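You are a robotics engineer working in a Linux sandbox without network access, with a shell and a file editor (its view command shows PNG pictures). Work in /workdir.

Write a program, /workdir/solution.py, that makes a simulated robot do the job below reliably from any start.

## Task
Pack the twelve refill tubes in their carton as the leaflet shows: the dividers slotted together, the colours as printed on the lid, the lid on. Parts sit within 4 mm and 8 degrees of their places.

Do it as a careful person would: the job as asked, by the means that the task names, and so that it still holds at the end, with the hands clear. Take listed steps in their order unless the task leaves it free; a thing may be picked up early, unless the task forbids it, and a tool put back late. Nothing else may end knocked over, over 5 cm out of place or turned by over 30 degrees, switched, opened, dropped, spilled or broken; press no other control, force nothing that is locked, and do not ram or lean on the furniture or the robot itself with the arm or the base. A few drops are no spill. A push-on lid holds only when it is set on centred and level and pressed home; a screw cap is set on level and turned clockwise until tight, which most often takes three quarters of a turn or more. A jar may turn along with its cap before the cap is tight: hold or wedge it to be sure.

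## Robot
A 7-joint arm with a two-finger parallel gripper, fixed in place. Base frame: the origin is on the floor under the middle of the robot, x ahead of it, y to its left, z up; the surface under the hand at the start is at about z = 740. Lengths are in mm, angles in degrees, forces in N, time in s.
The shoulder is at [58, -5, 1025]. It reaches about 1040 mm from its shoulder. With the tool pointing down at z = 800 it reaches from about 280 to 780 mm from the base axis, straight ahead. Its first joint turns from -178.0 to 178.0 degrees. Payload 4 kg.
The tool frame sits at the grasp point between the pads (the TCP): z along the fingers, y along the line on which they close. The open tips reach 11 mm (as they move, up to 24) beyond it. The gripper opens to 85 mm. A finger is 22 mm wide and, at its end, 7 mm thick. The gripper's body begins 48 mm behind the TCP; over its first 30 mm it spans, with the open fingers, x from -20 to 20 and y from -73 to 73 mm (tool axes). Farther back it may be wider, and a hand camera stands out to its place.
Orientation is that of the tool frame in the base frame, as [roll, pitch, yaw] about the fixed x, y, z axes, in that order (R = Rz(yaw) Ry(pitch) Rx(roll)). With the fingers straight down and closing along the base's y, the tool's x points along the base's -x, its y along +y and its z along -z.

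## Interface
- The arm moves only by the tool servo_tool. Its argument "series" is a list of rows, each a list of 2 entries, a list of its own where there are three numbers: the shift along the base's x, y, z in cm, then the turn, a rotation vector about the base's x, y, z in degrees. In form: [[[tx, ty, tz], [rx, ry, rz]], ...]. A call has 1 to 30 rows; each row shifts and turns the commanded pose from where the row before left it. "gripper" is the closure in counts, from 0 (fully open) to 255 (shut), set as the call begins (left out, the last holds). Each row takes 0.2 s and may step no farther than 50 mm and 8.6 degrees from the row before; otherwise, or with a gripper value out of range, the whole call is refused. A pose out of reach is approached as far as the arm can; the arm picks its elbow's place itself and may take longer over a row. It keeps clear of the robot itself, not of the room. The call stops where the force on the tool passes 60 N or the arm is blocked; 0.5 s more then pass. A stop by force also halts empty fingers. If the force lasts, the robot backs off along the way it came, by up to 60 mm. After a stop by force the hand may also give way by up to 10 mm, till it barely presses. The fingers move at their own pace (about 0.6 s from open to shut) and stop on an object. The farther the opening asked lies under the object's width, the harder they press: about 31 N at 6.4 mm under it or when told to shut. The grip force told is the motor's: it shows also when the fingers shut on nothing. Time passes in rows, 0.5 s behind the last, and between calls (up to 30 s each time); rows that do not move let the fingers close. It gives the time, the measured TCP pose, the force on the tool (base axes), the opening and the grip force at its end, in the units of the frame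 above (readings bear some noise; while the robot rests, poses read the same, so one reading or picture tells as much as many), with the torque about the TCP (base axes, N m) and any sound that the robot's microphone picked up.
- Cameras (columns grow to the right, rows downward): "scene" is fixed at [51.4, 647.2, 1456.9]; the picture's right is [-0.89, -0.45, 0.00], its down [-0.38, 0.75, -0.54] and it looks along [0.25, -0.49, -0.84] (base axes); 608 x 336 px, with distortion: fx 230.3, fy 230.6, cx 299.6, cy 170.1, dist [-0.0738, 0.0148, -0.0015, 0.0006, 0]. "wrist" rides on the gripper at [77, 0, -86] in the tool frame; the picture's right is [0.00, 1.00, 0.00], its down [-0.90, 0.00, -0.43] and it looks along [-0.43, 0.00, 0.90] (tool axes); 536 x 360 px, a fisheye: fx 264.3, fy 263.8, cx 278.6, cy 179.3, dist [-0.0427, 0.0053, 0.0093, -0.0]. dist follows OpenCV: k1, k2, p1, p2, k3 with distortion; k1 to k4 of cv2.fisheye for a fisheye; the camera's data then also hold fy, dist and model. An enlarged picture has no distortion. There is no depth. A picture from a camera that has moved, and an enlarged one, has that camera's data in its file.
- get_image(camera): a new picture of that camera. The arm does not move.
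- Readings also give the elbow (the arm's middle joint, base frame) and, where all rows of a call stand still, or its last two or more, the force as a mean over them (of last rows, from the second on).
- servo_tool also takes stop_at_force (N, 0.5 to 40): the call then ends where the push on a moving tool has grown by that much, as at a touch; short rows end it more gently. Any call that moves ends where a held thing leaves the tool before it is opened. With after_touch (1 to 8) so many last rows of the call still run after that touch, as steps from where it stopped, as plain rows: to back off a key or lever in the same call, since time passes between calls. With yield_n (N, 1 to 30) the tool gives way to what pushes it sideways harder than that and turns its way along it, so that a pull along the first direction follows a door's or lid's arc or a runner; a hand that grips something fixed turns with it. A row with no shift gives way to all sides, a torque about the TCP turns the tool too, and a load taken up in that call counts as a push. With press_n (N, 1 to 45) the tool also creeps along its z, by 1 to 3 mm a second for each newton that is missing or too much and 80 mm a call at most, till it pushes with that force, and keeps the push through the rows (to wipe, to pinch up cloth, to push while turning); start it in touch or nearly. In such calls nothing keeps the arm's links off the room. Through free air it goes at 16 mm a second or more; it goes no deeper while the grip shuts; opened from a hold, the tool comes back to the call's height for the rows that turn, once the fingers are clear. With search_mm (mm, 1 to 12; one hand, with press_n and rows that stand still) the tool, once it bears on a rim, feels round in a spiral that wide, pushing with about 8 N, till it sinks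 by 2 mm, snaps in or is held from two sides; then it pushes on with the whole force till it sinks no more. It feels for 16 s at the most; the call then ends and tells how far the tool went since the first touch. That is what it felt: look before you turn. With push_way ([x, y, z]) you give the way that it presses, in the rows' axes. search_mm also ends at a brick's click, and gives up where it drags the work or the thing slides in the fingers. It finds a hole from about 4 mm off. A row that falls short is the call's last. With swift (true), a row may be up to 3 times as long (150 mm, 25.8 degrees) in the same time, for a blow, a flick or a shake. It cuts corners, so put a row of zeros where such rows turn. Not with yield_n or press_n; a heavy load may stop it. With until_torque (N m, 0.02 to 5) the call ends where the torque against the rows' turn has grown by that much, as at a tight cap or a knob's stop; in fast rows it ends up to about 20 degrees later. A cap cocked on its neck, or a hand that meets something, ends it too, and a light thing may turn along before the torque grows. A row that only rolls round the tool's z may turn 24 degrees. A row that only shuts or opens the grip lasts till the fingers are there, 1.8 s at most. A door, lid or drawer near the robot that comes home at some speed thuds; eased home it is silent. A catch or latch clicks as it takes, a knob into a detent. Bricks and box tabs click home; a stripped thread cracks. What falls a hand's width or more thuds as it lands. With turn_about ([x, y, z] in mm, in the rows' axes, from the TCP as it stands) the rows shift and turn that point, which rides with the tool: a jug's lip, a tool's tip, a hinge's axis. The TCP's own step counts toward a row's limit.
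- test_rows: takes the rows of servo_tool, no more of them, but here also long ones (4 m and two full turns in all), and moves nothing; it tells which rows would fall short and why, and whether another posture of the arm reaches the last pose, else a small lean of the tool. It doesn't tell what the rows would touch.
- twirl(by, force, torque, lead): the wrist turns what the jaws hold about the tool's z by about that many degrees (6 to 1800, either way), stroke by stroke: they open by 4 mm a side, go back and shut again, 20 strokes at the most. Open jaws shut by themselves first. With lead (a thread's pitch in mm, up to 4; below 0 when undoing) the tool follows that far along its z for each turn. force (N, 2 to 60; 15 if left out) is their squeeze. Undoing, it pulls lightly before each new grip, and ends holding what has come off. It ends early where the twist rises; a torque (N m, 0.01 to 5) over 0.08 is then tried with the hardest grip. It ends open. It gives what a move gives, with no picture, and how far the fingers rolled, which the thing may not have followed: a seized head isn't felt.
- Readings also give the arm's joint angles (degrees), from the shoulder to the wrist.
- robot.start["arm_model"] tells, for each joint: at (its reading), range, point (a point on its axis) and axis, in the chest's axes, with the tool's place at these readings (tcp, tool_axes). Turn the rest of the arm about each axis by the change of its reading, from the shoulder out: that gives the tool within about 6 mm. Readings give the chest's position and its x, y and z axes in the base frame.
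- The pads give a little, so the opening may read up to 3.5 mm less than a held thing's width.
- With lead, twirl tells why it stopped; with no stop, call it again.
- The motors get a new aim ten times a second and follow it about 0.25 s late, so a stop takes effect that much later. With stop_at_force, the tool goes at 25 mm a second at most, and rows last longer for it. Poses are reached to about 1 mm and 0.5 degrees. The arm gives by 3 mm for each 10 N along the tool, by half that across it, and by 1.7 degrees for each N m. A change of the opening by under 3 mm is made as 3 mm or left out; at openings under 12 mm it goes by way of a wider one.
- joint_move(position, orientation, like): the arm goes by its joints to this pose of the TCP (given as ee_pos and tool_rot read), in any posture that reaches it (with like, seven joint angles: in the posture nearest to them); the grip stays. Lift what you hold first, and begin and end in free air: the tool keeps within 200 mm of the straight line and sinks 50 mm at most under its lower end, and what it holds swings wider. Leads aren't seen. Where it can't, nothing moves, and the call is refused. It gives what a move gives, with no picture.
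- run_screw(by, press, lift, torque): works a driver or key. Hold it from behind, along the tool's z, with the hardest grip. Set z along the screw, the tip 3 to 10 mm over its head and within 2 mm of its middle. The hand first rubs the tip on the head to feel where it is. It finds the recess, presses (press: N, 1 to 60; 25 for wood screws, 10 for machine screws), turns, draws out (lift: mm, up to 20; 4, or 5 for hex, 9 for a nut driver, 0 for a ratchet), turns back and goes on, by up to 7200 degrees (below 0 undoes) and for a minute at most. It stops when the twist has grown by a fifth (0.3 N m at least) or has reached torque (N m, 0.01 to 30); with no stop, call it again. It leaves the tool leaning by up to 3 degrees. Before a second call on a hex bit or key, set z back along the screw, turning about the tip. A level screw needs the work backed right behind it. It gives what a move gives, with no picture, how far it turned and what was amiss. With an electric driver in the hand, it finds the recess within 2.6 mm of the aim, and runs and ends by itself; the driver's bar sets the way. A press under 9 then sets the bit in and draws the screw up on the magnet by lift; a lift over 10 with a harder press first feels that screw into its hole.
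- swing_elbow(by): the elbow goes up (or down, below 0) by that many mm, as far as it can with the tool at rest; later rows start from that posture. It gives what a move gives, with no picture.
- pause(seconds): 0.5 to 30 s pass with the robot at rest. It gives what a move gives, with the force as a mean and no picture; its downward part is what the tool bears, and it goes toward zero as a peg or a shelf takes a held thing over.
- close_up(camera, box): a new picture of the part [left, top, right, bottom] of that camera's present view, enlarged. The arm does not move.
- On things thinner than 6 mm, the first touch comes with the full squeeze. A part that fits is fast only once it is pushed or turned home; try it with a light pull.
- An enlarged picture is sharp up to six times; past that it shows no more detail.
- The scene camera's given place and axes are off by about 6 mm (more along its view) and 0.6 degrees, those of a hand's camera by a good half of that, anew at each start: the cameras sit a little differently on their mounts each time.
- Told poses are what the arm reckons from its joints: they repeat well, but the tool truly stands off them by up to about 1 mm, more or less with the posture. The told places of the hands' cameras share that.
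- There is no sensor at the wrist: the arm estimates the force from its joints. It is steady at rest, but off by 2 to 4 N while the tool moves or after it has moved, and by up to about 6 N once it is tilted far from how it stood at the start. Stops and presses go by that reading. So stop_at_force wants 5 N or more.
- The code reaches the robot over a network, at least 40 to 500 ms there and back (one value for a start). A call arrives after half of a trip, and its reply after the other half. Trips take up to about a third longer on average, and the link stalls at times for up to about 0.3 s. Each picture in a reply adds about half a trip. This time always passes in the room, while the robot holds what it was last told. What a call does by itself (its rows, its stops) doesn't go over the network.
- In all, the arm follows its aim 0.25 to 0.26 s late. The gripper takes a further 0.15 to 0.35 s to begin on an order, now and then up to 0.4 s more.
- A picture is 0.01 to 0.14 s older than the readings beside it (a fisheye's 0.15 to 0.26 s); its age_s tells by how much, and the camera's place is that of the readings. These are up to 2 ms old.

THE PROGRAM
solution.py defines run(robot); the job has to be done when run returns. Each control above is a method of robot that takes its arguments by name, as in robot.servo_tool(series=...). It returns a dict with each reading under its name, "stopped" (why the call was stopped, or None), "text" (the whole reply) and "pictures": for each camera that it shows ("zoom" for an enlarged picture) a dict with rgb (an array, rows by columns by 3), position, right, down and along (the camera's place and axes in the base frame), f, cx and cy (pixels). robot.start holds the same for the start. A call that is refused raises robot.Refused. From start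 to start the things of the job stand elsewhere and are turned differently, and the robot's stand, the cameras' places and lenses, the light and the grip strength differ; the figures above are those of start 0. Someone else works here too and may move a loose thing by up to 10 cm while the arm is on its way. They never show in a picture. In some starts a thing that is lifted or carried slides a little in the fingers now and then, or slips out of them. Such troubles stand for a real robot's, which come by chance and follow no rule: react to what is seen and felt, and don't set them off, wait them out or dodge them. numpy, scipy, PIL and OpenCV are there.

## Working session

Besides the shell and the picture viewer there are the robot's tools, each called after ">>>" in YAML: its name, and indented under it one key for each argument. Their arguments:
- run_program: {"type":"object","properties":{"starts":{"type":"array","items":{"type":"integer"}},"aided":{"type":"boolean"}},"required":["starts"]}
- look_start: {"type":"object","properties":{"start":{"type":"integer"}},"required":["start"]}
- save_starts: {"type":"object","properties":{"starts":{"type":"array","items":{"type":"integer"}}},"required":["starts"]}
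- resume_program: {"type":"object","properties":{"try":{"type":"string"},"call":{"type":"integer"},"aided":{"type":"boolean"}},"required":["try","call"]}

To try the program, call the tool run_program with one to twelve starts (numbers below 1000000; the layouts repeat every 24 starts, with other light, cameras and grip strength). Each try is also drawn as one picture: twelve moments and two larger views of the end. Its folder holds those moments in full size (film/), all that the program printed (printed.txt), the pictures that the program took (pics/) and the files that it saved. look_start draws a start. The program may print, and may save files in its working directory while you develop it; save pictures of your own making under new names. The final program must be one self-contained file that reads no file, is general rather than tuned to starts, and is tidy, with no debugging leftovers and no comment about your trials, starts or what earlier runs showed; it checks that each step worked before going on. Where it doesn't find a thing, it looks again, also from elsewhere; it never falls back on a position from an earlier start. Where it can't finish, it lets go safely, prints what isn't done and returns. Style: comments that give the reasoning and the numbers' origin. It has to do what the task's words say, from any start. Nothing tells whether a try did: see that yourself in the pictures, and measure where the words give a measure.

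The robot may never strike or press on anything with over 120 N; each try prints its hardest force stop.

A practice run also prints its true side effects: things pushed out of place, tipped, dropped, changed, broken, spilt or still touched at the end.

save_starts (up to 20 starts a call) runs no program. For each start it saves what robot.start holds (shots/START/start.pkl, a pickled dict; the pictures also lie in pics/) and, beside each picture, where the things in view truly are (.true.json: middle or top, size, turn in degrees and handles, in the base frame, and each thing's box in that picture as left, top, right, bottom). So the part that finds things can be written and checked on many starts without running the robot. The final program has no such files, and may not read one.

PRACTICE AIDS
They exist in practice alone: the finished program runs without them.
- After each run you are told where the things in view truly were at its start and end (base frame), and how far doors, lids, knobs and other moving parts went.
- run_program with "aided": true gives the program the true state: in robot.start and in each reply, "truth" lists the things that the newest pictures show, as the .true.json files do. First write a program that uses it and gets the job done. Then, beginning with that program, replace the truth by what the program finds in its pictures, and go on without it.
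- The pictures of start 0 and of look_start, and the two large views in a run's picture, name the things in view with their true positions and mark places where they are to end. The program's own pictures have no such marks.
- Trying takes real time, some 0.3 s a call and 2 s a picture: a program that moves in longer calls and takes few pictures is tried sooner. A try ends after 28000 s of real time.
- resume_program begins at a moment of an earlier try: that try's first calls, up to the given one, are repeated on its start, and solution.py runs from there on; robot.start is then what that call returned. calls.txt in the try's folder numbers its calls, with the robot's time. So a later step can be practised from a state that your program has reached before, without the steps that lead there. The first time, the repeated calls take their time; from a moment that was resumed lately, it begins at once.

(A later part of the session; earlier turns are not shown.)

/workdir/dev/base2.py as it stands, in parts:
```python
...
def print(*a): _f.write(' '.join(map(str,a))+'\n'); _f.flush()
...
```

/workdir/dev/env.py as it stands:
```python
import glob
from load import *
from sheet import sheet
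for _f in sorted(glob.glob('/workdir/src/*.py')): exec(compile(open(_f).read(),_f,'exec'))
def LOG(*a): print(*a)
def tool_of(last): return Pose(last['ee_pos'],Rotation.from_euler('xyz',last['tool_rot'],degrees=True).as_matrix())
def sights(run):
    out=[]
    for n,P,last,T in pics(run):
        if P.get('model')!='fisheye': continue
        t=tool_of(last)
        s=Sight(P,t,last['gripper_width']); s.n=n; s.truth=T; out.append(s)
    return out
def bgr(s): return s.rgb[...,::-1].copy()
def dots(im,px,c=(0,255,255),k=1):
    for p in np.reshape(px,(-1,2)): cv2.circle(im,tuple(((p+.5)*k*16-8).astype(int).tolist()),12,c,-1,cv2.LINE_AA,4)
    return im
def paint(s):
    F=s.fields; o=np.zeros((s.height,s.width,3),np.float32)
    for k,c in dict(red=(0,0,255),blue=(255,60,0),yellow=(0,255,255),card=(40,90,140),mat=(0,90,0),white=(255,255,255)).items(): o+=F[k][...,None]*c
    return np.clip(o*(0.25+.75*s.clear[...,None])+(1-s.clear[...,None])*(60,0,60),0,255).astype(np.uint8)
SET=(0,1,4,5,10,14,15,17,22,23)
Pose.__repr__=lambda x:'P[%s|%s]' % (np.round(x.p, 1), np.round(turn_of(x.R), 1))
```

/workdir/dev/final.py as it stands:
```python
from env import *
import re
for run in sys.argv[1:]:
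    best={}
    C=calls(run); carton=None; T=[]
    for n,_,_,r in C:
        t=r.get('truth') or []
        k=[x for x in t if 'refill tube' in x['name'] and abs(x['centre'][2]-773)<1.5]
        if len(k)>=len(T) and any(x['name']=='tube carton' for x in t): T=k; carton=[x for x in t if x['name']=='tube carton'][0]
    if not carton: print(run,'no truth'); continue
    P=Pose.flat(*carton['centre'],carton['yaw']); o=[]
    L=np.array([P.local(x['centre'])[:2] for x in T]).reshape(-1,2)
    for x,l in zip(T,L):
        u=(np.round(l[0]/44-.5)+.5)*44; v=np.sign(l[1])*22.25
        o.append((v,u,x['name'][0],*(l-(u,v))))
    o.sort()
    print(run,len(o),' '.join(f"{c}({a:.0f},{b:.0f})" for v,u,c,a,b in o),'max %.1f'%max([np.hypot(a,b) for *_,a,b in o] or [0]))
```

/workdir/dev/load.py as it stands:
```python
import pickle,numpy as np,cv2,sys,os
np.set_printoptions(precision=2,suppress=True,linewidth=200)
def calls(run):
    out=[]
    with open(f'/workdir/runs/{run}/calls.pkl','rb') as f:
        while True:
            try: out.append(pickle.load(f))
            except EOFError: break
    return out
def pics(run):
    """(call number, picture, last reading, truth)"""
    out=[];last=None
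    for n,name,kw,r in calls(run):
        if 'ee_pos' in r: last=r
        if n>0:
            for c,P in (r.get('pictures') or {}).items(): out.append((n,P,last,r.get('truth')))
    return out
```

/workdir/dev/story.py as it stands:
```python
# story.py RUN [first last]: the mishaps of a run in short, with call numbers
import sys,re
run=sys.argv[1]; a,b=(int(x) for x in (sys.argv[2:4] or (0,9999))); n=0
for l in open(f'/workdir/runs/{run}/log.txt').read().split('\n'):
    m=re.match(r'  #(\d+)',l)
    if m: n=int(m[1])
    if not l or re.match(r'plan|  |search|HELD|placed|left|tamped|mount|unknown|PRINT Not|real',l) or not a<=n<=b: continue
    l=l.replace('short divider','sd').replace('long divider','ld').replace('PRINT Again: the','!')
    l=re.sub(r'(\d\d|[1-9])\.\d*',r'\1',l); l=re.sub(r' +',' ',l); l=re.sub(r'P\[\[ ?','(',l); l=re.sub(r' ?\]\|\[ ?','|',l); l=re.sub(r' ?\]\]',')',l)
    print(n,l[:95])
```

>>> run_program:
  starts: [62,66,68,69,70,71,72,73,74,75,76,77]
  aided: true

```text
start 62: the program ran to its end; ended at 844 s after 391 calls; force stops 0; side effects: none; picture: runs/046_start62/film.png
truly, at the start (base frame, mm): tube carton middle [722.0, 186.0, 775.0], turned -91.0 degrees; short divider middle [487.0, 587.0, 770.0], turned 3.0 degrees; short divider middle [489.0, 555.0, 770.0], turned 3.0 degrees; short divider middle [491.0, 523.0, 770.0], turned 3.0 degrees; short divider middle [492.0, 491.0, 770.0], turned 3.0 degrees; short divider middle [494.0, 459.0, 770.0], turned 3.0 degrees; long divider middle [586.0, 448.0, 770.0], turned -90.0 degrees; red refill tube middle [578.0, -54.0, 770.0], turned 88.0 degrees; blue refill tube middle [706.0, -193.0, 770.0], turned 60.0 degrees; yellow refill tube middle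 [591.0, 117.0, 770.0], turned 24.0 degrees; yellow refill tube middle [669.0, 12.0, 770.0], turned -81.0 degrees; red refill tube middle [444.0, 45.0, 770.0], turned 86.0 degrees; blue refill tube middle [570.0, -315.0, 770.0], turned 133.0 degrees; blue refill tube middle [502.0, -131.0, 770.0], turned 98.0 degrees; red refill tube middle [590.0, 23.0, 770.0], turned -179.0 degrees; yellow refill tube middle [632.0, -241.0, 770.0], turned -31.0 degrees
truly, at the end (base frame, mm): tube carton middle [722.0, 185.0, 775.0], turned -91.0 degrees; tube carton lid middle [721.0, 184.0, 812.0], turned 89.0 degrees; leaflet middle [948.0, 154.0, 873.0], turned -87.0 degrees; long divider holder middle [585.0, 448.0, 752.0], turned -90.0 degrees
Again: the short divider slipped out of the fingers
Again: the blue tube slipped out of the fingers
Packed.

start 66: the program ran to its end; ended at 705 s after 351 calls; force stops 0; side effects: none; picture: runs/046_start66/film.png
truly, at the start (base frame, mm): tube carton middle [469.0, 325.0, 775.0], turned 129.0 degrees; short divider middle [11.0, 567.0, 770.0], turned 64.0 degrees; short divider middle [40.0, 553.0, 770.0], turned 64.0 degrees; short divider middle [68.0, 539.0, 770.0], turned 64.0 degrees; short divider middle [97.0, 525.0, 770.0], turned 64.0 degrees; short divider middle [126.0, 511.0, 770.0], turned 64.0 degrees; long divider middle [226.0, 541.0, 770.0], turned -53.0 degrees; red refill tube middle [573.0, 122.0, 770.0], turned -100.0 degrees; blue refill tube middle [609.0, 422.0, 770.0], turned -118.0 degrees; yellow refill tube middle [690.0, 273.0, 770.0], turned -16.0 degrees; yellow refill tube middle [434.0, 134.0, 770.0], turned 134.0 degrees; red refill tube middle [644.0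, 366.0, 770.0], turned 82.0 degrees; blue refill tube middle [326.0, 301.0, 770.0], turned -45.0 degrees; blue refill tube middle [624.0, -8.0, 770.0], turned 168.0 degrees; red refill tube middle [685.0, 113.0, 770.0], turned 78.0 degrees; yellow refill tube middle [755.0, 243.0, 770.0], turned -153.0 degrees
truly, at the end (base frame, mm): tube carton middle [471.0, 326.0, 775.0], turned 129.0 degrees; tube carton lid middle [471.0, 327.0, 812.0], turned 129.0 degrees; leaflet middle [591.0, 647.0, 873.0], turned -44.0 degrees; long divider holder middle [226.0, 541.0, 752.0], turned -53.0 degrees
Packed.

start 68: the program ran to its end; ended at 639 s after 342 calls; force stops 0; side effects: none; picture: runs/046_start68/film.png
truly, at the start (base frame, mm): tube carton middle [240.0, 388.0, 775.0], turned -126.0 degrees; short divider middle [40.0, 524.0, 770.0], turned 40.0 degrees; short divider middle [60.0, 500.0, 770.0], turned 40.0 degrees; short divider middle [81.0, 475.0, 770.0], turned 40.0 degrees; short divider middle [102.0, 451.0, 770.0], turned 40.0 degrees; short divider middle [122.0, 426.0, 770.0], turned 40.0 degrees; long divider middle [111.0, 594.0, 770.0], turned -50.0 degrees; red refill tube middle [376.0, 219.0, 770.0], turned 116.0 degrees; blue refill tube middle [452.0, 72.0, 770.0], turned 170.0 degrees; yellow refill tube middle [546.0, 261.0, 770.0], turned 90.0 degrees; yellow refill tube middle [429.0, 257.0, 770.0], turned -148.0 degrees; red refill tube middle [520.0, 343.0, 770.0], turned 32.0 degrees; blue refill tube middle [456.0, 474.0, 770.0], turned -164.0 degrees; blue refill tube middle [432.0, 143.0, 770.0], turned -85.0 degrees; red refill tube middle [575.0, 149.0, 770.0], turned -17.0 degrees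; yellow refill tube middle [311.0, 297.0, 770.0], turned 82.0 degrees
truly, at the end (base frame, mm): tube carton middle [241.0, 390.0, 775.0], turned -125.0 degrees; tube carton lid middle [241.0, 391.0, 812.0], turned -125.0 degrees; short divider holder middle [82.0, 473.0, 752.0], turned 40.0 degrees; long divider holder middle [111.0, 594.0, 752.0], turned -51.0 degrees; leaflet middle [533.0, 628.0, 873.0], turned -44.0 degrees
Packed.

start 69: the program ran to its end; ended at 639 s after 363 calls; force stops 0; side effects: none; picture: runs/046_start69/film.png
truly, at the start (base frame, mm): tube carton middle [342.0, 472.0, 775.0], turned 94.0 degrees; short divider middle [17.0, 640.0, 770.0], turned 53.0 degrees; short divider middle [42.0, 621.0, 770.0], turned 53.0 degrees; short divider middle [68.0, 602.0, 770.0], turned 53.0 degrees; short divider middle [93.0, 582.0, 770.0], turned 53.0 degrees; short divider middle [119.0, 563.0, 770.0], turned 53.0 degrees; long divider middle [99.0, 750.0, 770.0], turned -58.0 degrees; red refill tube middle [441.0, 282.0, 770.0], turned 69.0 degrees; blue refill tube middle [605.0, 262.0, 770.0], turned 92.0 degrees; yellow refill tube middle [612.0, 396.0, 770.0], turned -163.0 degrees; yellow refill tube middle [434.0, 177.0, 770.0], turned -19.0 degrees; red refill tube middle [549.0, 60.0, 770.0], turned -3.0 degrees; blue refill tube middle [640.0, 339.0, 770.0], turned 29.0 degrees; blue refill tube middle [651.0, 519.0, 770.0], turned 32.0 degrees; red refill tube middle [684.0, 144.0, 770.0], turned 85.0 degrees; yellow refill tube middle [210.0, 359.0, 770.0], turned -179.0 degrees
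truly, at the end (base frame, mm): tube carton lid middle [344.0, 472.0, 812.0], turned -87.0 degrees; short divider holder middle [69.0, 600.0, 752.0], turned 53.0 degrees; leaflet middle [548.0, 779.0, 873.0], turned -43.0 degrees; long divider holder middle [98.0, 749.0, 752.0], turned -58.0 degrees
Again: the red tube was not between the fingers
Packed.

start 70: the program ran to its end; ended at 742 s after 376 calls; force stops 0; side effects: none; picture: runs/046_start70/film.png
truly, at the start (base frame, mm): tube carton middle [525.0, 465.0, 775.0], turned 128.0 degrees; short divider middle [90.0, 618.0, 770.0], turned 58.0 degrees; short divider middle [117.0, 601.0, 770.0], turned 58.0 degrees; short divider middle [144.0, 584.0, 770.0], turned 58.0 degrees; short divider middle [171.0, 567.0, 770.0], turned 58.0 degrees; short divider middle [198.0, 550.0, 770.0], turned 58.0 degrees; long divider middle [271.0, 617.0, 770.0], turned -42.0 degrees; red refill tube middle [421.0, 612.0, 770.0], turned -143.0 degrees; blue refill tube middle [656.0, 324.0, 770.0], turned -34.0 degrees; yellow refill tube middle [285.0, 501.0, 770.0], turned -68.0 degrees; yellow refill tube middle [726.0, 142.0, 770.0], turned 87.0 degrees; red refill tube middle [440.0, 263.0, 770.0], turned 35.0 degrees; blue refill tube middle [704.0, 217.0, 770.0], turned -104.0 degrees; blue refill tube middle [624.0, 173.0, 770.0], turned 157.0 degrees; red refill tube middle [691.0, 27.0, 770.0], turned 103.0 degrees; yellow refill tube middle [354.0, 421.0, 770.0], turned 41.0 degrees
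truly, at the end (base frame, mm): tube carton middle [525.0, 464.0, 775.0], turned 128.0 degrees; tube carton lid middle [525.0, 463.0, 812.0], turned -52.0 degrees; leaflet middle [753.0, 655.0, 873.0], turned -48.0 degrees; long divider holder middle [270.0, 617.0, 752.0], turned -43.0 degrees; short divider holder middle [144.0, 584.0, 752.0], turned 58.0 degrees
Again: the blue tube slipped out of the fingers
Packed.

start 71: the program ran to its end; ended at 659 s after 340 calls; force stops 0; side effects: none; picture: runs/046_start71/film.png
truly, at the start (base frame, mm): tube carton middle [460.0, -511.0, 775.0], turned 177.0 degrees; short divider middle [764.0, -343.0, 770.0], turned -99.0 degrees; short divider middle [732.0, -338.0, 770.0], turned -99.0 degrees; short divider middle [701.0, -333.0, 770.0], turned -99.0 degrees; short divider middle [669.0, -328.0, 770.0], turned -99.0 degrees; short divider middle [637.0, -323.0, 770.0], turned -99.0 degrees; long divider middle [759.0, -442.0, 770.0], turned 177.0 degrees; red refill tube middle [35.0, -308.0, 770.0], turned 4.0 degrees; blue refill tube middle [44.0, -495.0, 770.0], turned 26.0 degrees; yellow refill tube middle [384.0, -403.0, 770.0], turned 143.0 degrees; yellow refill tube middle [174.0, -564.0, 770.0], turned 5.0 degrees; red refill tube middle [175.0, -492.0, 770.0], turned -179.0 degrees; blue refill tube middle [215.0, -376.0, 770.0], turned -77.0 degrees; blue refill tube middle [281.0, -453.0, 770.0], turned -63.0 degrees; red refill tube middle [115.0, -410.0, 770.0], turned 66.0 degrees; yellow refill tube middle [554.0, -294.0, 770.0], turned -33.0 degrees
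truly, at the end (base frame, mm): tube carton lid middle [462.0, -512.0, 812.0], turned 177.0 degrees; leaflet middle [405.0, -765.0, 873.0], turned 178.0 degrees; short divider holder middle [706.0, -333.0, 752.0], turned -100.0 degrees; long divider holder middle [759.0, -443.0, 752.0], turned 176.0 degrees
Packed.

start 72: the program ran to its end; ended at 646 s after 338 calls; force stops 0; side effects: none; picture: runs/046_start72/film.png
truly, at the start (base frame, mm): tube carton middle [468.0, 501.0, 775.0], turned -47.0 degrees; short divider middle [149.0, 510.0, 770.0], turned 64.0 degrees; short divider middle [177.0, 496.0, 770.0], turned 64.0 degrees; short divider middle [206.0, 482.0, 770.0], turned 64.0 degrees; short divider middle [235.0, 468.0, 770.0], turned 64.0 degrees; short divider middle [264.0, 454.0, 770.0], turned 64.0 degrees; long divider middle [201.0, 640.0, 770.0], turned -45.0 degrees; red refill tube middle [595.0, 362.0, 770.0], turned 30.0 degrees; blue refill tube middle [668.0, 13.0, 770.0], turned -82.0 degrees; yellow refill tube middle [827.0, 397.0, 770.0], turned -45.0 degrees; yellow refill tube middle [441.0, 320.0, 770.0], turned -85.0 degrees; red refill tube middle [409.0, 391.0, 770.0], turned 156.0 degrees; blue refill tube middle [716.0, 138.0, 770.0], turned 23.0 degrees; blue refill tube middle [560.0, 216.0, 770.0], turned -140.0 degrees; red refill tube middle [499.0, 112.0, 770.0], turned 149.0 degrees; yellow refill tube middle [333.0, 312.0, 770.0], turned 88.0 degrees
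truly, at the end (base frame, mm): tube carton middle [469.0, 503.0, 775.0], turned -46.0 degrees; tube carton lid middle [469.0, 504.0, 812.0], turned -46.0 degrees; leaflet middle [631.0, 606.0, 873.0], turned -45.0 degrees; short divider holder middle [210.0, 481.0, 752.0], turned 64.0 degrees; long divider holder middle [202.0, 640.0, 752.0], turned -45.0 degrees
Packed.

start 73: the program ran to its end; ended at 717 s after 348 calls; force stops 0; side effects: none; picture: runs/046_start73/film.png
truly, at the start (base frame, mm): tube carton middle [350.0, 546.0, 775.0], turned -42.0 degrees; short divider middle [-45.0, 734.0, 770.0], turned 39.0 degrees; short divider middle [-24.0, 709.0, 770.0], turned 39.0 degrees; short divider middle [-4.0, 684.0, 770.0], turned 39.0 degrees; short divider middle [16.0, 660.0, 770.0], turned 39.0 degrees; short divider middle [37.0, 635.0, 770.0], turned 39.0 degrees; long divider middle [94.0, 766.0, 770.0], turned -43.0 degrees; red refill tube middle [357.0, 687.0, 770.0], turned -10.0 degrees; blue refill tube middle [642.0, 443.0, 770.0], turned 38.0 degrees; yellow refill tube middle [332.0, 420.0, 770.0], turned -151.0 degrees; yellow refill tube middle [534.0, 501.0, 770.0], turned 7.0 degrees; red refill tube middle [698.0, 312.0, 770.0], turned -7.0 degrees; blue refill tube middle [180.0, 541.0, 770.0], turned -157.0 degrees; blue refill tube middle [234.0, 414.0, 770.0], turned 69.0 degrees; red refill tube middle [301.0, 342.0, 770.0], turned 154.0 degrees; yellow refill tube middle [621.0, 212.0, 770.0], turned -41.0 degrees
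truly, at the end (base frame, mm): tube carton middle [350.0, 550.0, 775.0], turned -42.0 degrees; tube carton lid middle [351.0, 549.0, 812.0], turned -42.0 degrees; leaflet middle [489.0, 825.0, 873.0], turned -55.0 degrees; long divider holder middle [94.0, 766.0, 752.0], turned -43.0 degrees; short divider holder middle [-4.0, 685.0, 752.0], turned 40.0 degrees
Again: the yellow tube was not between the fingers
Packed.

start 74: the program ran to its end; ended at 619 s after 339 calls; force stops 0; side effects: none; picture: runs/046_start74/film.png
truly, at the start (base frame, mm): tube carton middle [337.0, 457.0, 775.0], turned -153.0 degrees; short divider middle [38.0, 594.0, 770.0], turned 62.0 degrees; short divider middle [66.0, 579.0, 770.0], turned 62.0 degrees; short divider middle [94.0, 564.0, 770.0], turned 62.0 degrees; short divider middle [123.0, 549.0, 770.0], turned 62.0 degrees; short divider middle [151.0, 534.0, 770.0], turned 62.0 degrees; long divider middle [167.0, 666.0, 770.0], turned -61.0 degrees; red refill tube middle [540.0, 82.0, 770.0], turned -49.0 degrees; blue refill tube middle [642.0, 224.0, 770.0], turned 83.0 degrees; yellow refill tube middle [601.0, 10.0, 770.0], turned 14.0 degrees; yellow refill tube middle [616.0, 300.0, 770.0], turned -100.0 degrees; red refill tube middle [559.0, 151.0, 770.0], turned 19.0 degrees; blue refill tube middle [652.0, 374.0, 770.0], turned -129.0 degrees; blue refill tube middle [434.0, 294.0, 770.0], turned -87.0 degrees; red refill tube middle [373.0, 254.0, 770.0], turned -25.0 degrees; yellow refill tube middle [714.0, 303.0, 770.0], turned -60.0 degrees
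truly, at the end (base frame, mm): tube carton middle [336.0, 458.0, 775.0], turned -153.0 degrees; tube carton lid middle [337.0, 458.0, 812.0], turned -152.0 degrees; long divider holder middle [167.0, 666.0, 752.0], turned -62.0 degrees; short divider holder middle [93.0, 565.0, 752.0], turned 62.0 degrees; leaflet middle [675.0, 616.0, 873.0], turned -53.0 degrees
Packed.

start 75: the program ran to its end; ended at 622 s after 339 calls; force stops 0; side effects: none; picture: runs/046_start75/film.png
truly, at the start (base frame, mm): tube carton middle [251.0, 402.0, 775.0], turned 63.0 degrees; short divider middle [-56.0, 603.0, 770.0], turned 55.0 degrees; short divider middle [-30.0, 585.0, 770.0], turned 55.0 degrees; short divider middle [-3.0, 566.0, 770.0], turned 55.0 degrees; short divider middle [23.0, 548.0, 770.0], turned 55.0 degrees; short divider middle [49.0, 529.0, 770.0], turned 55.0 degrees; long divider middle [91.0, 643.0, 770.0], turned -44.0 degrees; red refill tube middle [448.0, 69.0, 770.0], turned -106.0 degrees; blue refill tube middle [523.0, 47.0, 770.0], turned 132.0 degrees; yellow refill tube middle [787.0, 273.0, 770.0], turned 77.0 degrees; yellow refill tube middle [478.0, 263.0, 770.0], turned 136.0 degrees; red refill tube middle [541.0, 235.0, 770.0], turned 176.0 degrees; blue refill tube middle [600.0, 188.0, 770.0], turned 103.0 degrees; blue refill tube middle [519.0, 415.0, 770.0], turned -3.0 degrees; red refill tube middle [527.0, -24.0, 770.0], turned 157.0 degrees; yellow refill tube middle [524.0, 306.0, 770.0], turned -54.0 degrees
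truly, at the end (base frame, mm): tube carton middle [251.0, 403.0, 775.0], turned 63.0 degrees; tube carton lid middle [252.0, 404.0, 812.0], turned -117.0 degrees; long divider holder middle [91.0, 643.0, 752.0], turned -44.0 degrees; short divider holder middle [-2.0, 565.0, 752.0], turned 55.0 degrees; leaflet middle [582.0, 607.0, 873.0], turned -49.0 degrees
Packed.

start 76: the program ran to its end; ended at 699 s after 339 calls; force stops 0; side effects: none; picture: runs/046_start76/film.png
truly, at the start (base frame, mm): tube carton middle [314.0, 519.0, 775.0], turned 39.0 degrees; short divider middle [35.0, 663.0, 770.0], turned 47.0 degrees; short divider middle [58.0, 641.0, 770.0], turned 47.0 degrees; short divider middle [82.0, 620.0, 770.0], turned 47.0 degrees; short divider middle [105.0, 598.0, 770.0], turned 47.0 degrees; short divider middle [129.0, 576.0, 770.0], turned 47.0 degrees; long divider middle [133.0, 710.0, 770.0], turned -48.0 degrees; red refill tube middle [488.0, 217.0, 770.0], turned 41.0 degrees; blue refill tube middle [808.0, 396.0, 770.0], turned -51.0 degrees; yellow refill tube middle [552.0, 186.0, 770.0], turned -19.0 degrees; yellow refill tube middle [650.0, 157.0, 770.0], turned 139.0 degrees; red refill tube middle [479.0, 489.0, 770.0], turned 55.0 degrees; blue refill tube middle [452.0, 389.0, 770.0], turned -17.0 degrees; blue refill tube middle [593.0, 245.0, 770.0], turned 35.0 degrees; red refill tube middle [572.0, 389.0, 770.0], turned -78.0 degrees; yellow refill tube middle [546.0, 275.0, 770.0], turned 143.0 degrees
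truly, at the end (base frame, mm): tube carton middle [314.0, 521.0, 775.0], turned 39.0 degrees; tube carton lid middle [313.0, 521.0, 812.0], turned 39.0 degrees; short divider holder middle [84.0, 618.0, 752.0], turned 47.0 degrees; long divider holder middle [133.0, 710.0, 752.0], turned -49.0 degrees; leaflet middle [647.0, 633.0, 873.0], turned -48.0 degrees
Packed.

start 77: the program ran to its end; ended at 703 s after 342 calls; force stops 0; side effects: none; picture: runs/046_start77/film.png
truly, at the start (base frame, mm): tube carton middle [578.0, 160.0, 775.0], turned -83.0 degrees; short divider middle [397.0, 539.0, 770.0], turned -10.0 degrees; short divider middle [391.0, 507.0, 770.0], turned -10.0 degrees; short divider middle [385.0, 476.0, 770.0], turned -10.0 degrees; short divider middle [379.0, 445.0, 770.0], turned -10.0 degrees; short divider middle [373.0, 413.0, 770.0], turned -10.0 degrees; long divider middle [496.0, 469.0, 770.0], turned -81.0 degrees; red refill tube middle [327.0, -106.0, 770.0], turned -176.0 degrees; blue refill tube middle [513.0, -247.0, 770.0], turned 4.0 degrees; yellow refill tube middle [654.0, -257.0, 770.0], turned 115.0 degrees; yellow refill tube middle [330.0, -271.0, 770.0], turned -76.0 degrees; red refill tube middle [378.0, -48.0, 770.0], turned -41.0 degrees; blue refill tube middle [483.0, -86.0, 770.0], turned -100.0 degrees; blue refill tube middle [566.0, -150.0, 770.0], turned 49.0 degrees; red refill tube middle [371.0, -192.0, 770.0], turned 103.0 degrees; yellow refill tube middle [383.0, 157.0, 770.0], turned 157.0 degrees
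truly, at the end (base frame, mm): tube carton middle [581.0, 158.0, 775.0], turned -84.0 degrees; tube carton lid middle [580.0, 157.0, 812.0], turned -83.0 degrees; leaflet middle [788.0, 110.0, 873.0], turned -95.0 degrees; long divider holder middle [496.0, 469.0, 752.0], turned -82.0 degrees; short divider holder middle [385.0, 474.0, 752.0], turned -11.0 degrees
Again: the lid was not where it had been seen
Packed.
```

```bash
cd /workdir/dev; python3 - <<'EOF'
from load import *
import os,collections
c=collections.Counter()
for run in sorted(os.listdir('/workdir/runs')):
    if run[:3] in ('044','045','046'):
        S=[r['state'] for _,_,_,r in calls(run) if 'state' in r][-1]
        if S['colours']: s=''.join(x[0] for x in S['colours']); c[s[:6]+'/'+s[6:], s==s[::-1]]+=1
print(c)
EOF
python3 final.py $(cd ../runs; ls -d 046*) | awk '{printf "%s:%s ", substr($1,10),$NF}'; grep -h "^inspect" ../runs/046*/log.txt | python3 -c "
import sys,ast,numpy as np
print([round(max(np.hypot(*x) for x in ast.literal_eval(l[8:]) if x),1) for l in sys.stdin])"; grep -c SLIDE ../runs/046*/log.txt | tr '\n' ' ' | sed 's/..\/runs.046_//g; s/.log.txt//g'
```

```text
Counter({('bryybr/rbyyrb', True): 35})
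62:2.6 66:1.8 68:1.9 69:2.2 70:2.3 71:1.8 72:1.9 73:1.6 74:1.4 75:1.8 76:2.1 77:2.3 [np.float64(2.3), np.float64(4.7), np.float64(1.6), np.float64(1.9), np.float64(2.7), np.float64(2.2), np.float64(1.8), np.float64(2.3), np.float64(1.8), np.float64(1.7), np.float64(1.9), np.float64(1.8), np.float64(1.6), np.float64(1.7)]
start62:0 start66:1 start68:0 start69:1 start70:0 start71:0 start72:0 start73:0 start74:0 start75:0 start76:0 start77:0 
```

>>> run_program:
  starts: [78,79,80,81,82,83,84,85,86,87,88,89]
  aided: true

```text
start 78: the program ran to its end; ended at 678 s after 340 calls; force stops 0; side effects: none; picture: runs/047_start78/film.png
truly, at the start (base frame, mm): tube carton middle [232.0, 496.0, 775.0], turned -43.0 degrees; short divider middle [-74.0, 620.0, 770.0], turned 41.0 degrees; short divider middle [-53.0, 596.0, 770.0], turned 41.0 degrees; short divider middle [-32.0, 572.0, 770.0], turned 41.0 degrees; short divider middle [-11.0, 548.0, 770.0], turned 41.0 degrees; short divider middle [10.0, 524.0, 770.0], turned 41.0 degrees; long divider middle [-6.0, 697.0, 770.0], turned -43.0 degrees; red refill tube middle [553.0, 255.0, 770.0], turned 144.0 degrees; blue refill tube middle [425.0, 306.0, 770.0], turned -40.0 degrees; yellow refill tube middle [585.0, 195.0, 770.0], turned 41.0 degrees; yellow refill tube middle [428.0, 103.0, 770.0], turned 70.0 degrees; red refill tube middle [374.0, 182.0, 770.0], turned -60.0 degrees; blue refill tube middle [103.0, 452.0, 770.0], turned 135.0 degrees; blue refill tube middle [283.0, 307.0, 770.0], turned -171.0 degrees; red refill tube middle [504.0, 215.0, 770.0], turned -25.0 degrees; yellow refill tube middle [310.0, 598.0, 770.0], turned -152.0 degrees
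truly, at the end (base frame, mm): tube carton lid middle [231.0, 499.0, 812.0], turned 136.0 degrees; leaflet middle [454.0, 700.0, 873.0], turned -51.0 degrees; short divider holder middle [-34.0, 573.0, 752.0], turned 41.0 degrees; long divider holder middle [-6.0, 698.0, 752.0], turned -43.0 degrees
Packed.

start 79: the program ran to its end; ended at 635 s after 340 calls; force stops 0; side effects: none; picture: runs/047_start79/film.png
truly, at the start (base frame, mm): tube carton middle [335.0, 497.0, 775.0], turned -56.0 degrees; short divider middle [32.0, 581.0, 770.0], turned 30.0 degrees; short divider middle [48.0, 553.0, 770.0], turned 30.0 degrees; short divider middle [64.0, 526.0, 770.0], turned 30.0 degrees; short divider middle [81.0, 498.0, 770.0], turned 30.0 degrees; short divider middle [97.0, 471.0, 770.0], turned 30.0 degrees; long divider middle [66.0, 684.0, 770.0], turned -47.0 degrees; red refill tube middle [256.0, 326.0, 770.0], turned -139.0 degrees; blue refill tube middle [617.0, 234.0, 770.0], turned -178.0 degrees; yellow refill tube middle [529.0, 277.0, 770.0], turned -167.0 degrees; yellow refill tube middle [538.0, 385.0, 770.0], turned 29.0 degrees; red refill tube middle [319.0, 211.0, 770.0], turned 108.0 degrees; blue refill tube middle [607.0, 404.0, 770.0], turned -104.0 degrees; blue refill tube middle [332.0, 327.0, 770.0], turned -69.0 degrees; red refill tube middle [445.0, 118.0, 770.0], turned 34.0 degrees; yellow refill tube middle [490.0, 556.0, 770.0], turned -48.0 degrees
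truly, at the end (base frame, mm): tube carton middle [335.0, 497.0, 775.0], turned -56.0 degrees; tube carton lid middle [336.0, 496.0, 812.0], turned 124.0 degrees; leaflet middle [529.0, 734.0, 873.0], turned -46.0 degrees; short divider holder middle [65.0, 525.0, 752.0], turned 30.0 degrees; long divider holder middle [67.0, 684.0, 752.0], turned -47.0 degrees
Packed.

start 80: the program ran to its end; ended at 664 s after 358 calls; force stops 0; side effects: none; picture: runs/047_start80/film.png
truly, at the start (base frame, mm): tube carton middle [406.0, 492.0, 775.0], turned -45.0 degrees; short divider middle [80.0, 635.0, 770.0], turned 19.0 degrees; short divider middle [91.0, 605.0, 770.0], turned 19.0 degrees; short divider middle [102.0, 575.0, 770.0], turned 19.0 degrees; short divider middle [112.0, 545.0, 770.0], turned 19.0 degrees; short divider middle [123.0, 515.0, 770.0], turned 19.0 degrees; long divider middle [184.0, 671.0, 770.0], turned -47.0 degrees; red refill tube middle [505.0, 546.0, 770.0], turned 155.0 degrees; blue refill tube middle [504.0, 147.0, 770.0], turned 178.0 degrees; yellow refill tube middle [307.0, 419.0, 770.0], turned -172.0 degrees; yellow refill tube middle [601.0, 75.0, 770.0], turned -77.0 degrees; red refill tube middle [259.0, 377.0, 770.0], turned 58.0 degrees; blue refill tube middle [679.0, 284.0, 770.0], turned 156.0 degrees; blue refill tube middle [438.0, 301.0, 770.0], turned -49.0 degrees; red refill tube middle [586.0, 284.0, 770.0], turned 18.0 degrees; yellow refill tube middle [532.0, 234.0, 770.0], turned 8.0 degrees
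truly, at the end (base frame, mm): tube carton middle [407.0, 494.0, 775.0], turned -45.0 degrees; tube carton lid middle [406.0, 495.0, 812.0], turned 135.0 degrees; leaflet middle [597.0, 668.0, 873.0], turned -44.0 degrees; long divider holder middle [184.0, 671.0, 752.0], turned -48.0 degrees; short divider holder middle [102.0, 574.0, 752.0], turned 19.0 degrees
Again: the blue tube slipped out of the fingers
Packed.

start 81: the program ran to its end; ended at 679 s after 377 calls; force stops 0; side effects: none; picture: runs/047_start81/film.png
truly, at the start (base frame, mm): tube carton middle [446.0, 541.0, 775.0], turned -50.0 degrees; short divider middle [81.0, 624.0, 770.0], turned 68.0 degrees; short divider middle [111.0, 612.0, 770.0], turned 68.0 degrees; short divider middle [140.0, 601.0, 770.0], turned 68.0 degrees; short divider middle [170.0, 589.0, 770.0], turned 68.0 degrees; short divider middle [200.0, 577.0, 770.0], turned 68.0 degrees; long divider middle [205.0, 703.0, 770.0], turned -39.0 degrees; red refill tube middle [659.0, 211.0, 770.0], turned -43.0 degrees; blue refill tube middle [652.0, 322.0, 770.0], turned 125.0 degrees; yellow refill tube middle [659.0, 421.0, 770.0], turned 164.0 degrees; yellow refill tube middle [714.0, 253.0, 770.0], turned -100.0 degrees; red refill tube middle [395.0, 404.0, 770.0], turned 138.0 degrees; blue refill tube middle [308.0, 363.0, 770.0], turned -62.0 degrees; blue refill tube middle [540.0, 328.0, 770.0], turned -38.0 degrees; red refill tube middle [562.0, 130.0, 770.0], turned 16.0 degrees; yellow refill tube middle [423.0, 275.0, 770.0], turned -98.0 degrees
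truly, at the end (base frame, mm): tube carton lid middle [446.0, 542.0, 812.0], turned -50.0 degrees; leaflet middle [698.0, 717.0, 873.0], turned -40.0 degrees; long divider holder middle [205.0, 704.0, 752.0], turned -39.0 degrees; short divider holder middle [142.0, 600.0, 752.0], turned 68.0 degrees
Packed.

start 82: the program ran to its end; ended at 641 s after 378 calls; force stops 0; side effects: none; picture: runs/047_start82/film.png
truly, at the start (base frame, mm): tube carton middle [413.0, 473.0, 775.0], turned -106.0 degrees; short divider middle [33.0, 642.0, 770.0], turned 42.0 degrees; short divider middle [54.0, 618.0, 770.0], turned 42.0 degrees; short divider middle [76.0, 594.0, 770.0], turned 42.0 degrees; short divider middle [98.0, 571.0, 770.0], turned 42.0 degrees; short divider middle [119.0, 547.0, 770.0], turned 42.0 degrees; long divider middle [166.0, 666.0, 770.0], turned -43.0 degrees; red refill tube middle [299.0, 320.0, 770.0], turned 80.0 degrees; blue refill tube middle [709.0, 213.0, 770.0], turned 106.0 degrees; yellow refill tube middle [543.0, 216.0, 770.0], turned 20.0 degrees; yellow refill tube middle [616.0, 397.0, 770.0], turned 38.0 degrees; red refill tube middle [795.0, 380.0, 770.0], turned 3.0 degrees; blue refill tube middle [557.0, 371.0, 770.0], turned 109.0 degrees; blue refill tube middle [743.0, 71.0, 770.0], turned 174.0 degrees; red refill tube middle [603.0, 170.0, 770.0], turned -21.0 degrees; yellow refill tube middle [729.0, 291.0, 770.0], turned 77.0 degrees
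truly, at the end (base frame, mm): tube carton middle [413.0, 472.0, 775.0], turned -106.0 degrees; tube carton lid middle [412.0, 472.0, 812.0], turned 75.0 degrees; leaflet middle [685.0, 625.0, 873.0], turned -46.0 degrees; long divider holder middle [167.0, 666.0, 752.0], turned -43.0 degrees; short divider holder middle [80.0, 591.0, 752.0], turned 41.0 degrees
Again: the arm did not get through: out of reach
Again: the arm did not get through: out of reach
Packed.

start 83: the program ran to its end; ended at 654 s after 341 calls; force stops 0; side effects: none; picture: runs/047_start83/film.png
truly, at the start (base frame, mm): tube carton middle [359.0, 405.0, 775.0], turned -46.0 degrees; short divider middle [-40.0, 571.0, 770.0], turned 43.0 degrees; short divider middle [-18.0, 548.0, 770.0], turned 43.0 degrees; short divider middle [4.0, 525.0, 770.0], turned 43.0 degrees; short divider middle [26.0, 501.0, 770.0], turned 43.0 degrees; short divider middle [48.0, 478.0, 770.0], turned 43.0 degrees; long divider middle [62.0, 602.0, 770.0], turned -40.0 degrees; red refill tube middle [523.0, 139.0, 770.0], turned -174.0 degrees; blue refill tube middle [319.0, 210.0, 770.0], turned -31.0 degrees; yellow refill tube middle [224.0, 407.0, 770.0], turned -45.0 degrees; yellow refill tube middle [515.0, 16.0, 770.0], turned -4.0 degrees; red refill tube middle [613.0, 219.0, 770.0], turned -86.0 degrees; blue refill tube middle [274.0, 255.0, 770.0], turned 50.0 degrees; blue refill tube middle [464.0, 448.0, 770.0], turned -12.0 degrees; red refill tube middle [517.0, 238.0, 770.0], turned -114.0 degrees; yellow refill tube middle [644.0, 289.0, 770.0], turned -138.0 degrees
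truly, at the end (base frame, mm): tube carton middle [360.0, 408.0, 775.0], turned -46.0 degrees; tube carton lid middle [359.0, 408.0, 812.0], turned 134.0 degrees; leaflet middle [590.0, 569.0, 873.0], turned -50.0 degrees; long divider holder middle [61.0, 602.0, 752.0], turned -40.0 degrees; short divider holder middle [5.0, 524.0, 752.0], turned 43.0 degrees
Packed.

start 84: the program ran to its end; ended at 648 s after 336 calls; force stops 0; side effects: none; picture: runs/047_start84/film.png
truly, at the start (base frame, mm): tube carton middle [437.0, 413.0, 775.0], turned -47.0 degrees; short divider middle [94.0, 551.0, 770.0], turned 34.0 degrees; short divider middle [112.0, 525.0, 770.0], turned 34.0 degrees; short divider middle [130.0, 498.0, 770.0], turned 34.0 degrees; short divider middle [148.0, 472.0, 770.0], turned 34.0 degrees; short divider middle [166.0, 445.0, 770.0], turned 34.0 degrees; long divider middle [185.0, 601.0, 770.0], turned -47.0 degrees; red refill tube middle [448.0, 561.0, 770.0], turned -65.0 degrees; blue refill tube middle [593.0, 261.0, 770.0], turned 108.0 degrees; yellow refill tube middle [236.0, 325.0, 770.0], turned -115.0 degrees; yellow refill tube middle [784.0, 88.0, 770.0], turned -166.0 degrees; red refill tube middle [621.0, 190.0, 770.0], turned 14.0 degrees; blue refill tube middle [539.0, 483.0, 770.0], turned 68.0 degrees; blue refill tube middle [370.0, 199.0, 770.0], turned -25.0 degrees; red refill tube middle [619.0, 400.0, 770.0], turned 35.0 degrees; yellow refill tube middle [274.0, 437.0, 770.0], turned 172.0 degrees
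truly, at the end (base frame, mm): tube carton middle [438.0, 415.0, 775.0], turned -47.0 degrees; tube carton lid middle [436.0, 415.0, 812.0], turned -47.0 degrees; leaflet middle [621.0, 640.0, 873.0], turned -49.0 degrees; long divider holder middle [185.0, 600.0, 752.0], turned -47.0 degrees; short divider holder middle [129.0, 499.0, 752.0], turned 33.0 degrees
Packed.

start 85: the program ran to its end; ended at 772 s after 362 calls; force stops 0; side effects: none; picture: runs/047_start85/film.png
truly, at the start (base frame, mm): tube carton middle [346.0, 582.0, 775.0], turned -54.0 degrees; short divider middle [-80.0, 689.0, 770.0], turned 42.0 degrees; short divider middle [-59.0, 665.0, 770.0], turned 42.0 degrees; short divider middle [-37.0, 641.0, 770.0], turned 42.0 degrees; short divider middle [-16.0, 617.0, 770.0], turned 42.0 degrees; short divider middle [5.0, 593.0, 770.0], turned 42.0 degrees; long divider middle [85.0, 656.0, 770.0], turned -34.0 degrees; red refill tube middle [363.0, 388.0, 770.0], turned -134.0 degrees; blue refill tube middle [389.0, 323.0, 770.0], turned -52.0 degrees; yellow refill tube middle [691.0, 411.0, 770.0], turned -17.0 degrees; yellow refill tube middle [533.0, 130.0, 770.0], turned -84.0 degrees; red refill tube middle [588.0, 404.0, 770.0], turned 161.0 degrees; blue refill tube middle [478.0, 424.0, 770.0], turned 93.0 degrees; blue refill tube middle [651.0, 289.0, 770.0], turned 32.0 degrees; red refill tube middle [247.0, 341.0, 770.0], turned -151.0 degrees; yellow refill tube middle [467.0, 212.0, 770.0], turned 130.0 degrees
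truly, at the end (base frame, mm): tube carton middle [346.0, 583.0, 775.0], turned -55.0 degrees; tube carton lid middle [346.0, 583.0, 812.0], turned -54.0 degrees; leaflet middle [534.0, 705.0, 873.0], turned -51.0 degrees; long divider holder middle [86.0, 656.0, 752.0], turned -34.0 degrees; short divider holder middle [-36.0, 640.0, 752.0], turned 41.0 degrees
Packed.

start 86: the program ran to its end; ended at 672 s after 341 calls; force stops 0; side effects: none; picture: runs/047_start86/film.png
truly, at the start (base frame, mm): tube carton middle [722.0, 186.0, 775.0], turned -91.0 degrees; short divider middle [487.0, 587.0, 770.0], turned 3.0 degrees; short divider middle [489.0, 555.0, 770.0], turned 3.0 degrees; short divider middle [491.0, 523.0, 770.0], turned 3.0 degrees; short divider middle [492.0, 491.0, 770.0], turned 3.0 degrees; short divider middle [494.0, 459.0, 770.0], turned 3.0 degrees; long divider middle [586.0, 448.0, 770.0], turned -90.0 degrees; red refill tube middle [578.0, -54.0, 770.0], turned 88.0 degrees; blue refill tube middle [706.0, -193.0, 770.0], turned 60.0 degrees; yellow refill tube middle [591.0, 117.0, 770.0], turned 24.0 degrees; yellow refill tube middle [669.0, 12.0, 770.0], turned -81.0 degrees; red refill tube middle [444.0, 45.0, 770.0], turned 86.0 degrees; blue refill tube middle [570.0, -315.0, 770.0], turned 133.0 degrees; blue refill tube middle [502.0, -131.0, 770.0], turned 98.0 degrees; red refill tube middle [590.0, 23.0, 770.0], turned -179.0 degrees; yellow refill tube middle [632.0, -241.0, 770.0], turned -31.0 degrees
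truly, at the end (base frame, mm): tube carton middle [723.0, 185.0, 775.0], turned -91.0 degrees; tube carton lid middle [723.0, 186.0, 812.0], turned 89.0 degrees; leaflet middle [948.0, 154.0, 873.0], turned -87.0 degrees; long divider holder middle [585.0, 448.0, 752.0], turned -90.0 degrees
Packed.

start 87: the program ran to its end; ended at 646 s after 347 calls; force stops 0; side effects: none; picture: runs/047_start87/film.png
truly, at the start (base frame, mm): tube carton middle [335.0, 505.0, 775.0], turned -42.0 degrees; short divider middle [17.0, 572.0, 770.0], turned 54.0 degrees; short divider middle [43.0, 553.0, 770.0], turned 54.0 degrees; short divider middle [69.0, 534.0, 770.0], turned 54.0 degrees; short divider middle [95.0, 516.0, 770.0], turned 54.0 degrees; short divider middle [121.0, 497.0, 770.0], turned 54.0 degrees; long divider middle [53.0, 698.0, 770.0], turned -51.0 degrees; red refill tube middle [516.0, 379.0, 770.0], turned -107.0 degrees; blue refill tube middle [506.0, 189.0, 770.0], turned -67.0 degrees; yellow refill tube middle [653.0, 143.0, 770.0], turned 50.0 degrees; yellow refill tube middle [488.0, 323.0, 770.0], turned 125.0 degrees; red refill tube middle [265.0, 417.0, 770.0], turned -11.0 degrees; blue refill tube middle [243.0, 303.0, 770.0], turned 138.0 degrees; blue refill tube middle [496.0, 485.0, 770.0], turned -11.0 degrees; red refill tube middle [640.0, 309.0, 770.0], turned 20.0 degrees; yellow refill tube middle [383.0, 306.0, 770.0], turned -160.0 degrees
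truly, at the end (base frame, mm): tube carton lid middle [331.0, 510.0, 812.0], turned 137.0 degrees; leaflet middle [544.0, 703.0, 873.0], turned -51.0 degrees; short divider holder middle [68.0, 536.0, 752.0], turned 54.0 degrees
Again: the lid was not between the fingers
Packed.

start 88: the program ran to its end; ended at 745 s after 394 calls; force stops 0; side effects: none; picture: runs/047_start88/film.png
truly, at the start (base frame, mm): tube carton middle [375.0, 481.0, 775.0], turned -46.0 degrees; short divider middle [54.0, 593.0, 770.0], turned 42.0 degrees; short divider middle [75.0, 569.0, 770.0], turned 42.0 degrees; short divider middle [97.0, 545.0, 770.0], turned 42.0 degrees; short divider middle [118.0, 521.0, 770.0], turned 42.0 degrees; short divider middle [139.0, 497.0, 770.0], turned 42.0 degrees; long divider middle [131.0, 652.0, 770.0], turned -42.0 degrees; red refill tube middle [645.0, 237.0, 770.0], turned -66.0 degrees; blue refill tube middle [782.0, 315.0, 770.0], turned -132.0 degrees; yellow refill tube middle [578.0, 407.0, 770.0], turned -174.0 degrees; yellow refill tube middle [329.0, 315.0, 770.0], turned 90.0 degrees; red refill tube middle [562.0, 15.0, 770.0], turned -152.0 degrees; blue refill tube middle [514.0, 492.0, 770.0], turned -52.0 degrees; blue refill tube middle [286.0, 366.0, 770.0], turned 101.0 degrees; red refill tube middle [697.0, 206.0, 770.0], turned 142.0 degrees; yellow refill tube middle [560.0, 166.0, 770.0], turned -125.0 degrees
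truly, at the end (base frame, mm): tube carton middle [376.0, 480.0, 775.0], turned -46.0 degrees; tube carton lid middle [375.0, 480.0, 812.0], turned -46.0 degrees; leaflet middle [588.0, 630.0, 873.0], turned -46.0 degrees; short divider holder middle [97.0, 544.0, 752.0], turned 41.0 degrees; long divider holder middle [131.0, 653.0, 752.0], turned -42.0 degrees
Again: the yellow tube slipped out of the fingers
Packed.

start 89: the program ran to its end; ended at 728 s after 351 calls; force stops 0; side effects: none; picture: runs/047_start89/film.png
truly, at the start (base frame, mm): tube carton middle [392.0, 527.0, 775.0], turned 50.0 degrees; short divider middle [80.0, 633.0, 770.0], turned 45.0 degrees; short divider middle [103.0, 610.0, 770.0], turned 45.0 degrees; short divider middle [125.0, 587.0, 770.0], turned 45.0 degrees; short divider middle [148.0, 565.0, 770.0], turned 45.0 degrees; short divider middle [170.0, 542.0, 770.0], turned 45.0 degrees; long divider middle [171.0, 684.0, 770.0], turned -44.0 degrees; red refill tube middle [564.0, 515.0, 770.0], turned 135.0 degrees; blue refill tube middle [501.0, 414.0, 770.0], turned 130.0 degrees; yellow refill tube middle [565.0, 375.0, 770.0], turned 31.0 degrees; yellow refill tube middle [496.0, 189.0, 770.0], turned -34.0 degrees; red refill tube middle [546.0, 288.0, 770.0], turned 29.0 degrees; blue refill tube middle [396.0, 261.0, 770.0], turned 172.0 degrees; blue refill tube middle [655.0, 227.0, 770.0], turned 19.0 degrees; red refill tube middle [437.0, 216.0, 770.0], turned 1.0 degrees; yellow refill tube middle [320.0, 346.0, 770.0], turned -12.0 degrees
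truly, at the end (base frame, mm): tube carton middle [392.0, 530.0, 775.0], turned 50.0 degrees; tube carton lid middle [392.0, 531.0, 812.0], turned -130.0 degrees; long divider holder middle [170.0, 684.0, 752.0], turned -45.0 degrees; short divider holder middle [126.0, 587.0, 752.0], turned 45.0 degrees; leaflet middle [695.0, 632.0, 873.0], turned -39.0 degrees
Packed.
```

```bash
cd /workdir/dev; python3 final.py $(cd ../runs; ls -d 047*) | awk '{printf "%s:%s ", substr($1,10),$NF}'; echo; grep -c "UNTANGLE" ../runs/04[5-7]*/log.txt | grep -v ":0" | tr '\n' ' '; echo; grep -B22 -m1 "did not get through" ../runs/047_start82/log.txt | cut -c1-175;  python3 story.py 047_start81 | grep -v "TAKE\|placed" | cut -c1-120 | head
```

```text
78:1.5 79:2.0 80:2.3 81:1.4 82:1.8 83:1.2 84:2.3 85:2.8 86:1.7 87:1.9 88:1.7 89:1.8 
../runs/045_start62/log.txt:1 ../runs/046_start62/log.txt:1 ../runs/047_start82/log.txt:3 
  fit red tube [0.9  0.94 0.  ] [0. 0. 0.] [37 43 32] [37 43 32] True
  fit blue tube [ 0.36 -0.73  0.  ] [0. 0. 0.] [60 48 42] [60 48 42] True
  fit blue tube [0.92 0.58 0.  ] [0. 0. 0.] [68 35 14] [68 40 14] True
  fit blue tube [0.06 0.89 0.  ] [0. 0. 0.] [56 52 40] [56 52 42] True
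  fit blue tube [-0.08  2.47  0.  ] [0. 0. 0.] [38 33 23] [38 45 28] True
  fit yellow tube [-0.69 -0.1   0.  ] [0. 0. 0.] [59 50 42] [59 50 42] True
  fit yellow tube [-0.03 -1.2   0.  ] [0. 0. 0.] [55 53 42] [55 53 42] True
  fit yellow tube [-0.44 -0.16  0.  ] [0. 0. 0.] [60 29 42] [60 48 42] True
  fit yellow tube [-3.09 -2.78  0.  ] [0. 0. 0.] [29 47 42] [59 49 42] True
unknown []
plan short divider P[[118.7 546.9 791.5]|[ 0.   0.  42.3]] 0.17 [0. 0. 0.] [ 0.    0.   -1.05]
TAKE short divider P[[118.7 546.9 791.5]|[ 0.   0.  42.3]] True
  #38 servo 1 grip=203 t56 468.6 301.7 969.9 | -178 -5 -1 F 0 0 0 w 17.6 g0 q 175 -52 94 87 57 85 -82 
  #39 servo 14  t57 468.4 302.0 969.9 | -178 -5 -1 F 0 0 0 w 17.6 g0 q 175 -53 93 87 58 86 -82 out of reach, approached as far as the arm can: row 1 (row 1: joint 1 at its end
  #40 swing 0 by=300 t58 468.2 302.2 969.9 | -178 -5 -1 F 0 0 0 w 17.6 g0 q 175 -52 94 87 57 85 -82 out of reach, approached as far as the arm can: row 1
  #41 servo 14  t59 467.8 303.0 969.1 | -178 -5 -1 F 0 0 0 w 17.2 g0 q 175 -53 93 87 58 86 -83 out of reach, approached as far as the arm can: row 1 (row 1: joint 1 at its end
  #42 swing 0 by=300 t60 467.8 302.8 969.3 | -178 -5 -1 F 0 0 0 w 17.6 g0 q 175 -52 94 87 57 85 -82 out of reach, approached as far as the arm can: row 1
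UNTANGLE
  #43 servo 4  t61 468.1 302.7 989.8 | -178 -5 -1 F 0 0 0 w 17.6 g0 q 175 -51 93 85 56 88 -81 
  #44 servo 5  t62 468.4 302.0 1015.3 | -178 -5 -1 F -1 1 0 w 17.6 g0 q 175 -51 90 82 56 91 -80 out of reach, approached as far as the arm can: row 2 (row 2: joint 1 at its en
  #45 servo 14  t63 467.8 302.7 1015.1 | -178 -5 -1 F -1 1 0 w 17.6 g0 q 175 -51 90 82 56 91 -80 out of reach, approached as far as the arm can: row 1 (row 1: joint 1 at its e
  #46 swing 0 by=300 t64 467.7 302.8 1015.1 | -178 -5 -1 F 0 0 0 w 17.6 g0 q 175 -48 93 82 53 89 -78 out of reach, approached as far as the arm can: row 1
PRINT Again: the arm did not get through: out of reach
33 has left 219 0.0
49 has left 240 0.0
65 has left 220 0.0
81 has left 199 0.0
97 has left 175 0.0
117 has left 175 0.0
135 has left 285 0.0
154 has left 102 0.0
170 has left 181 0.0
186 has left 289 0.0
```

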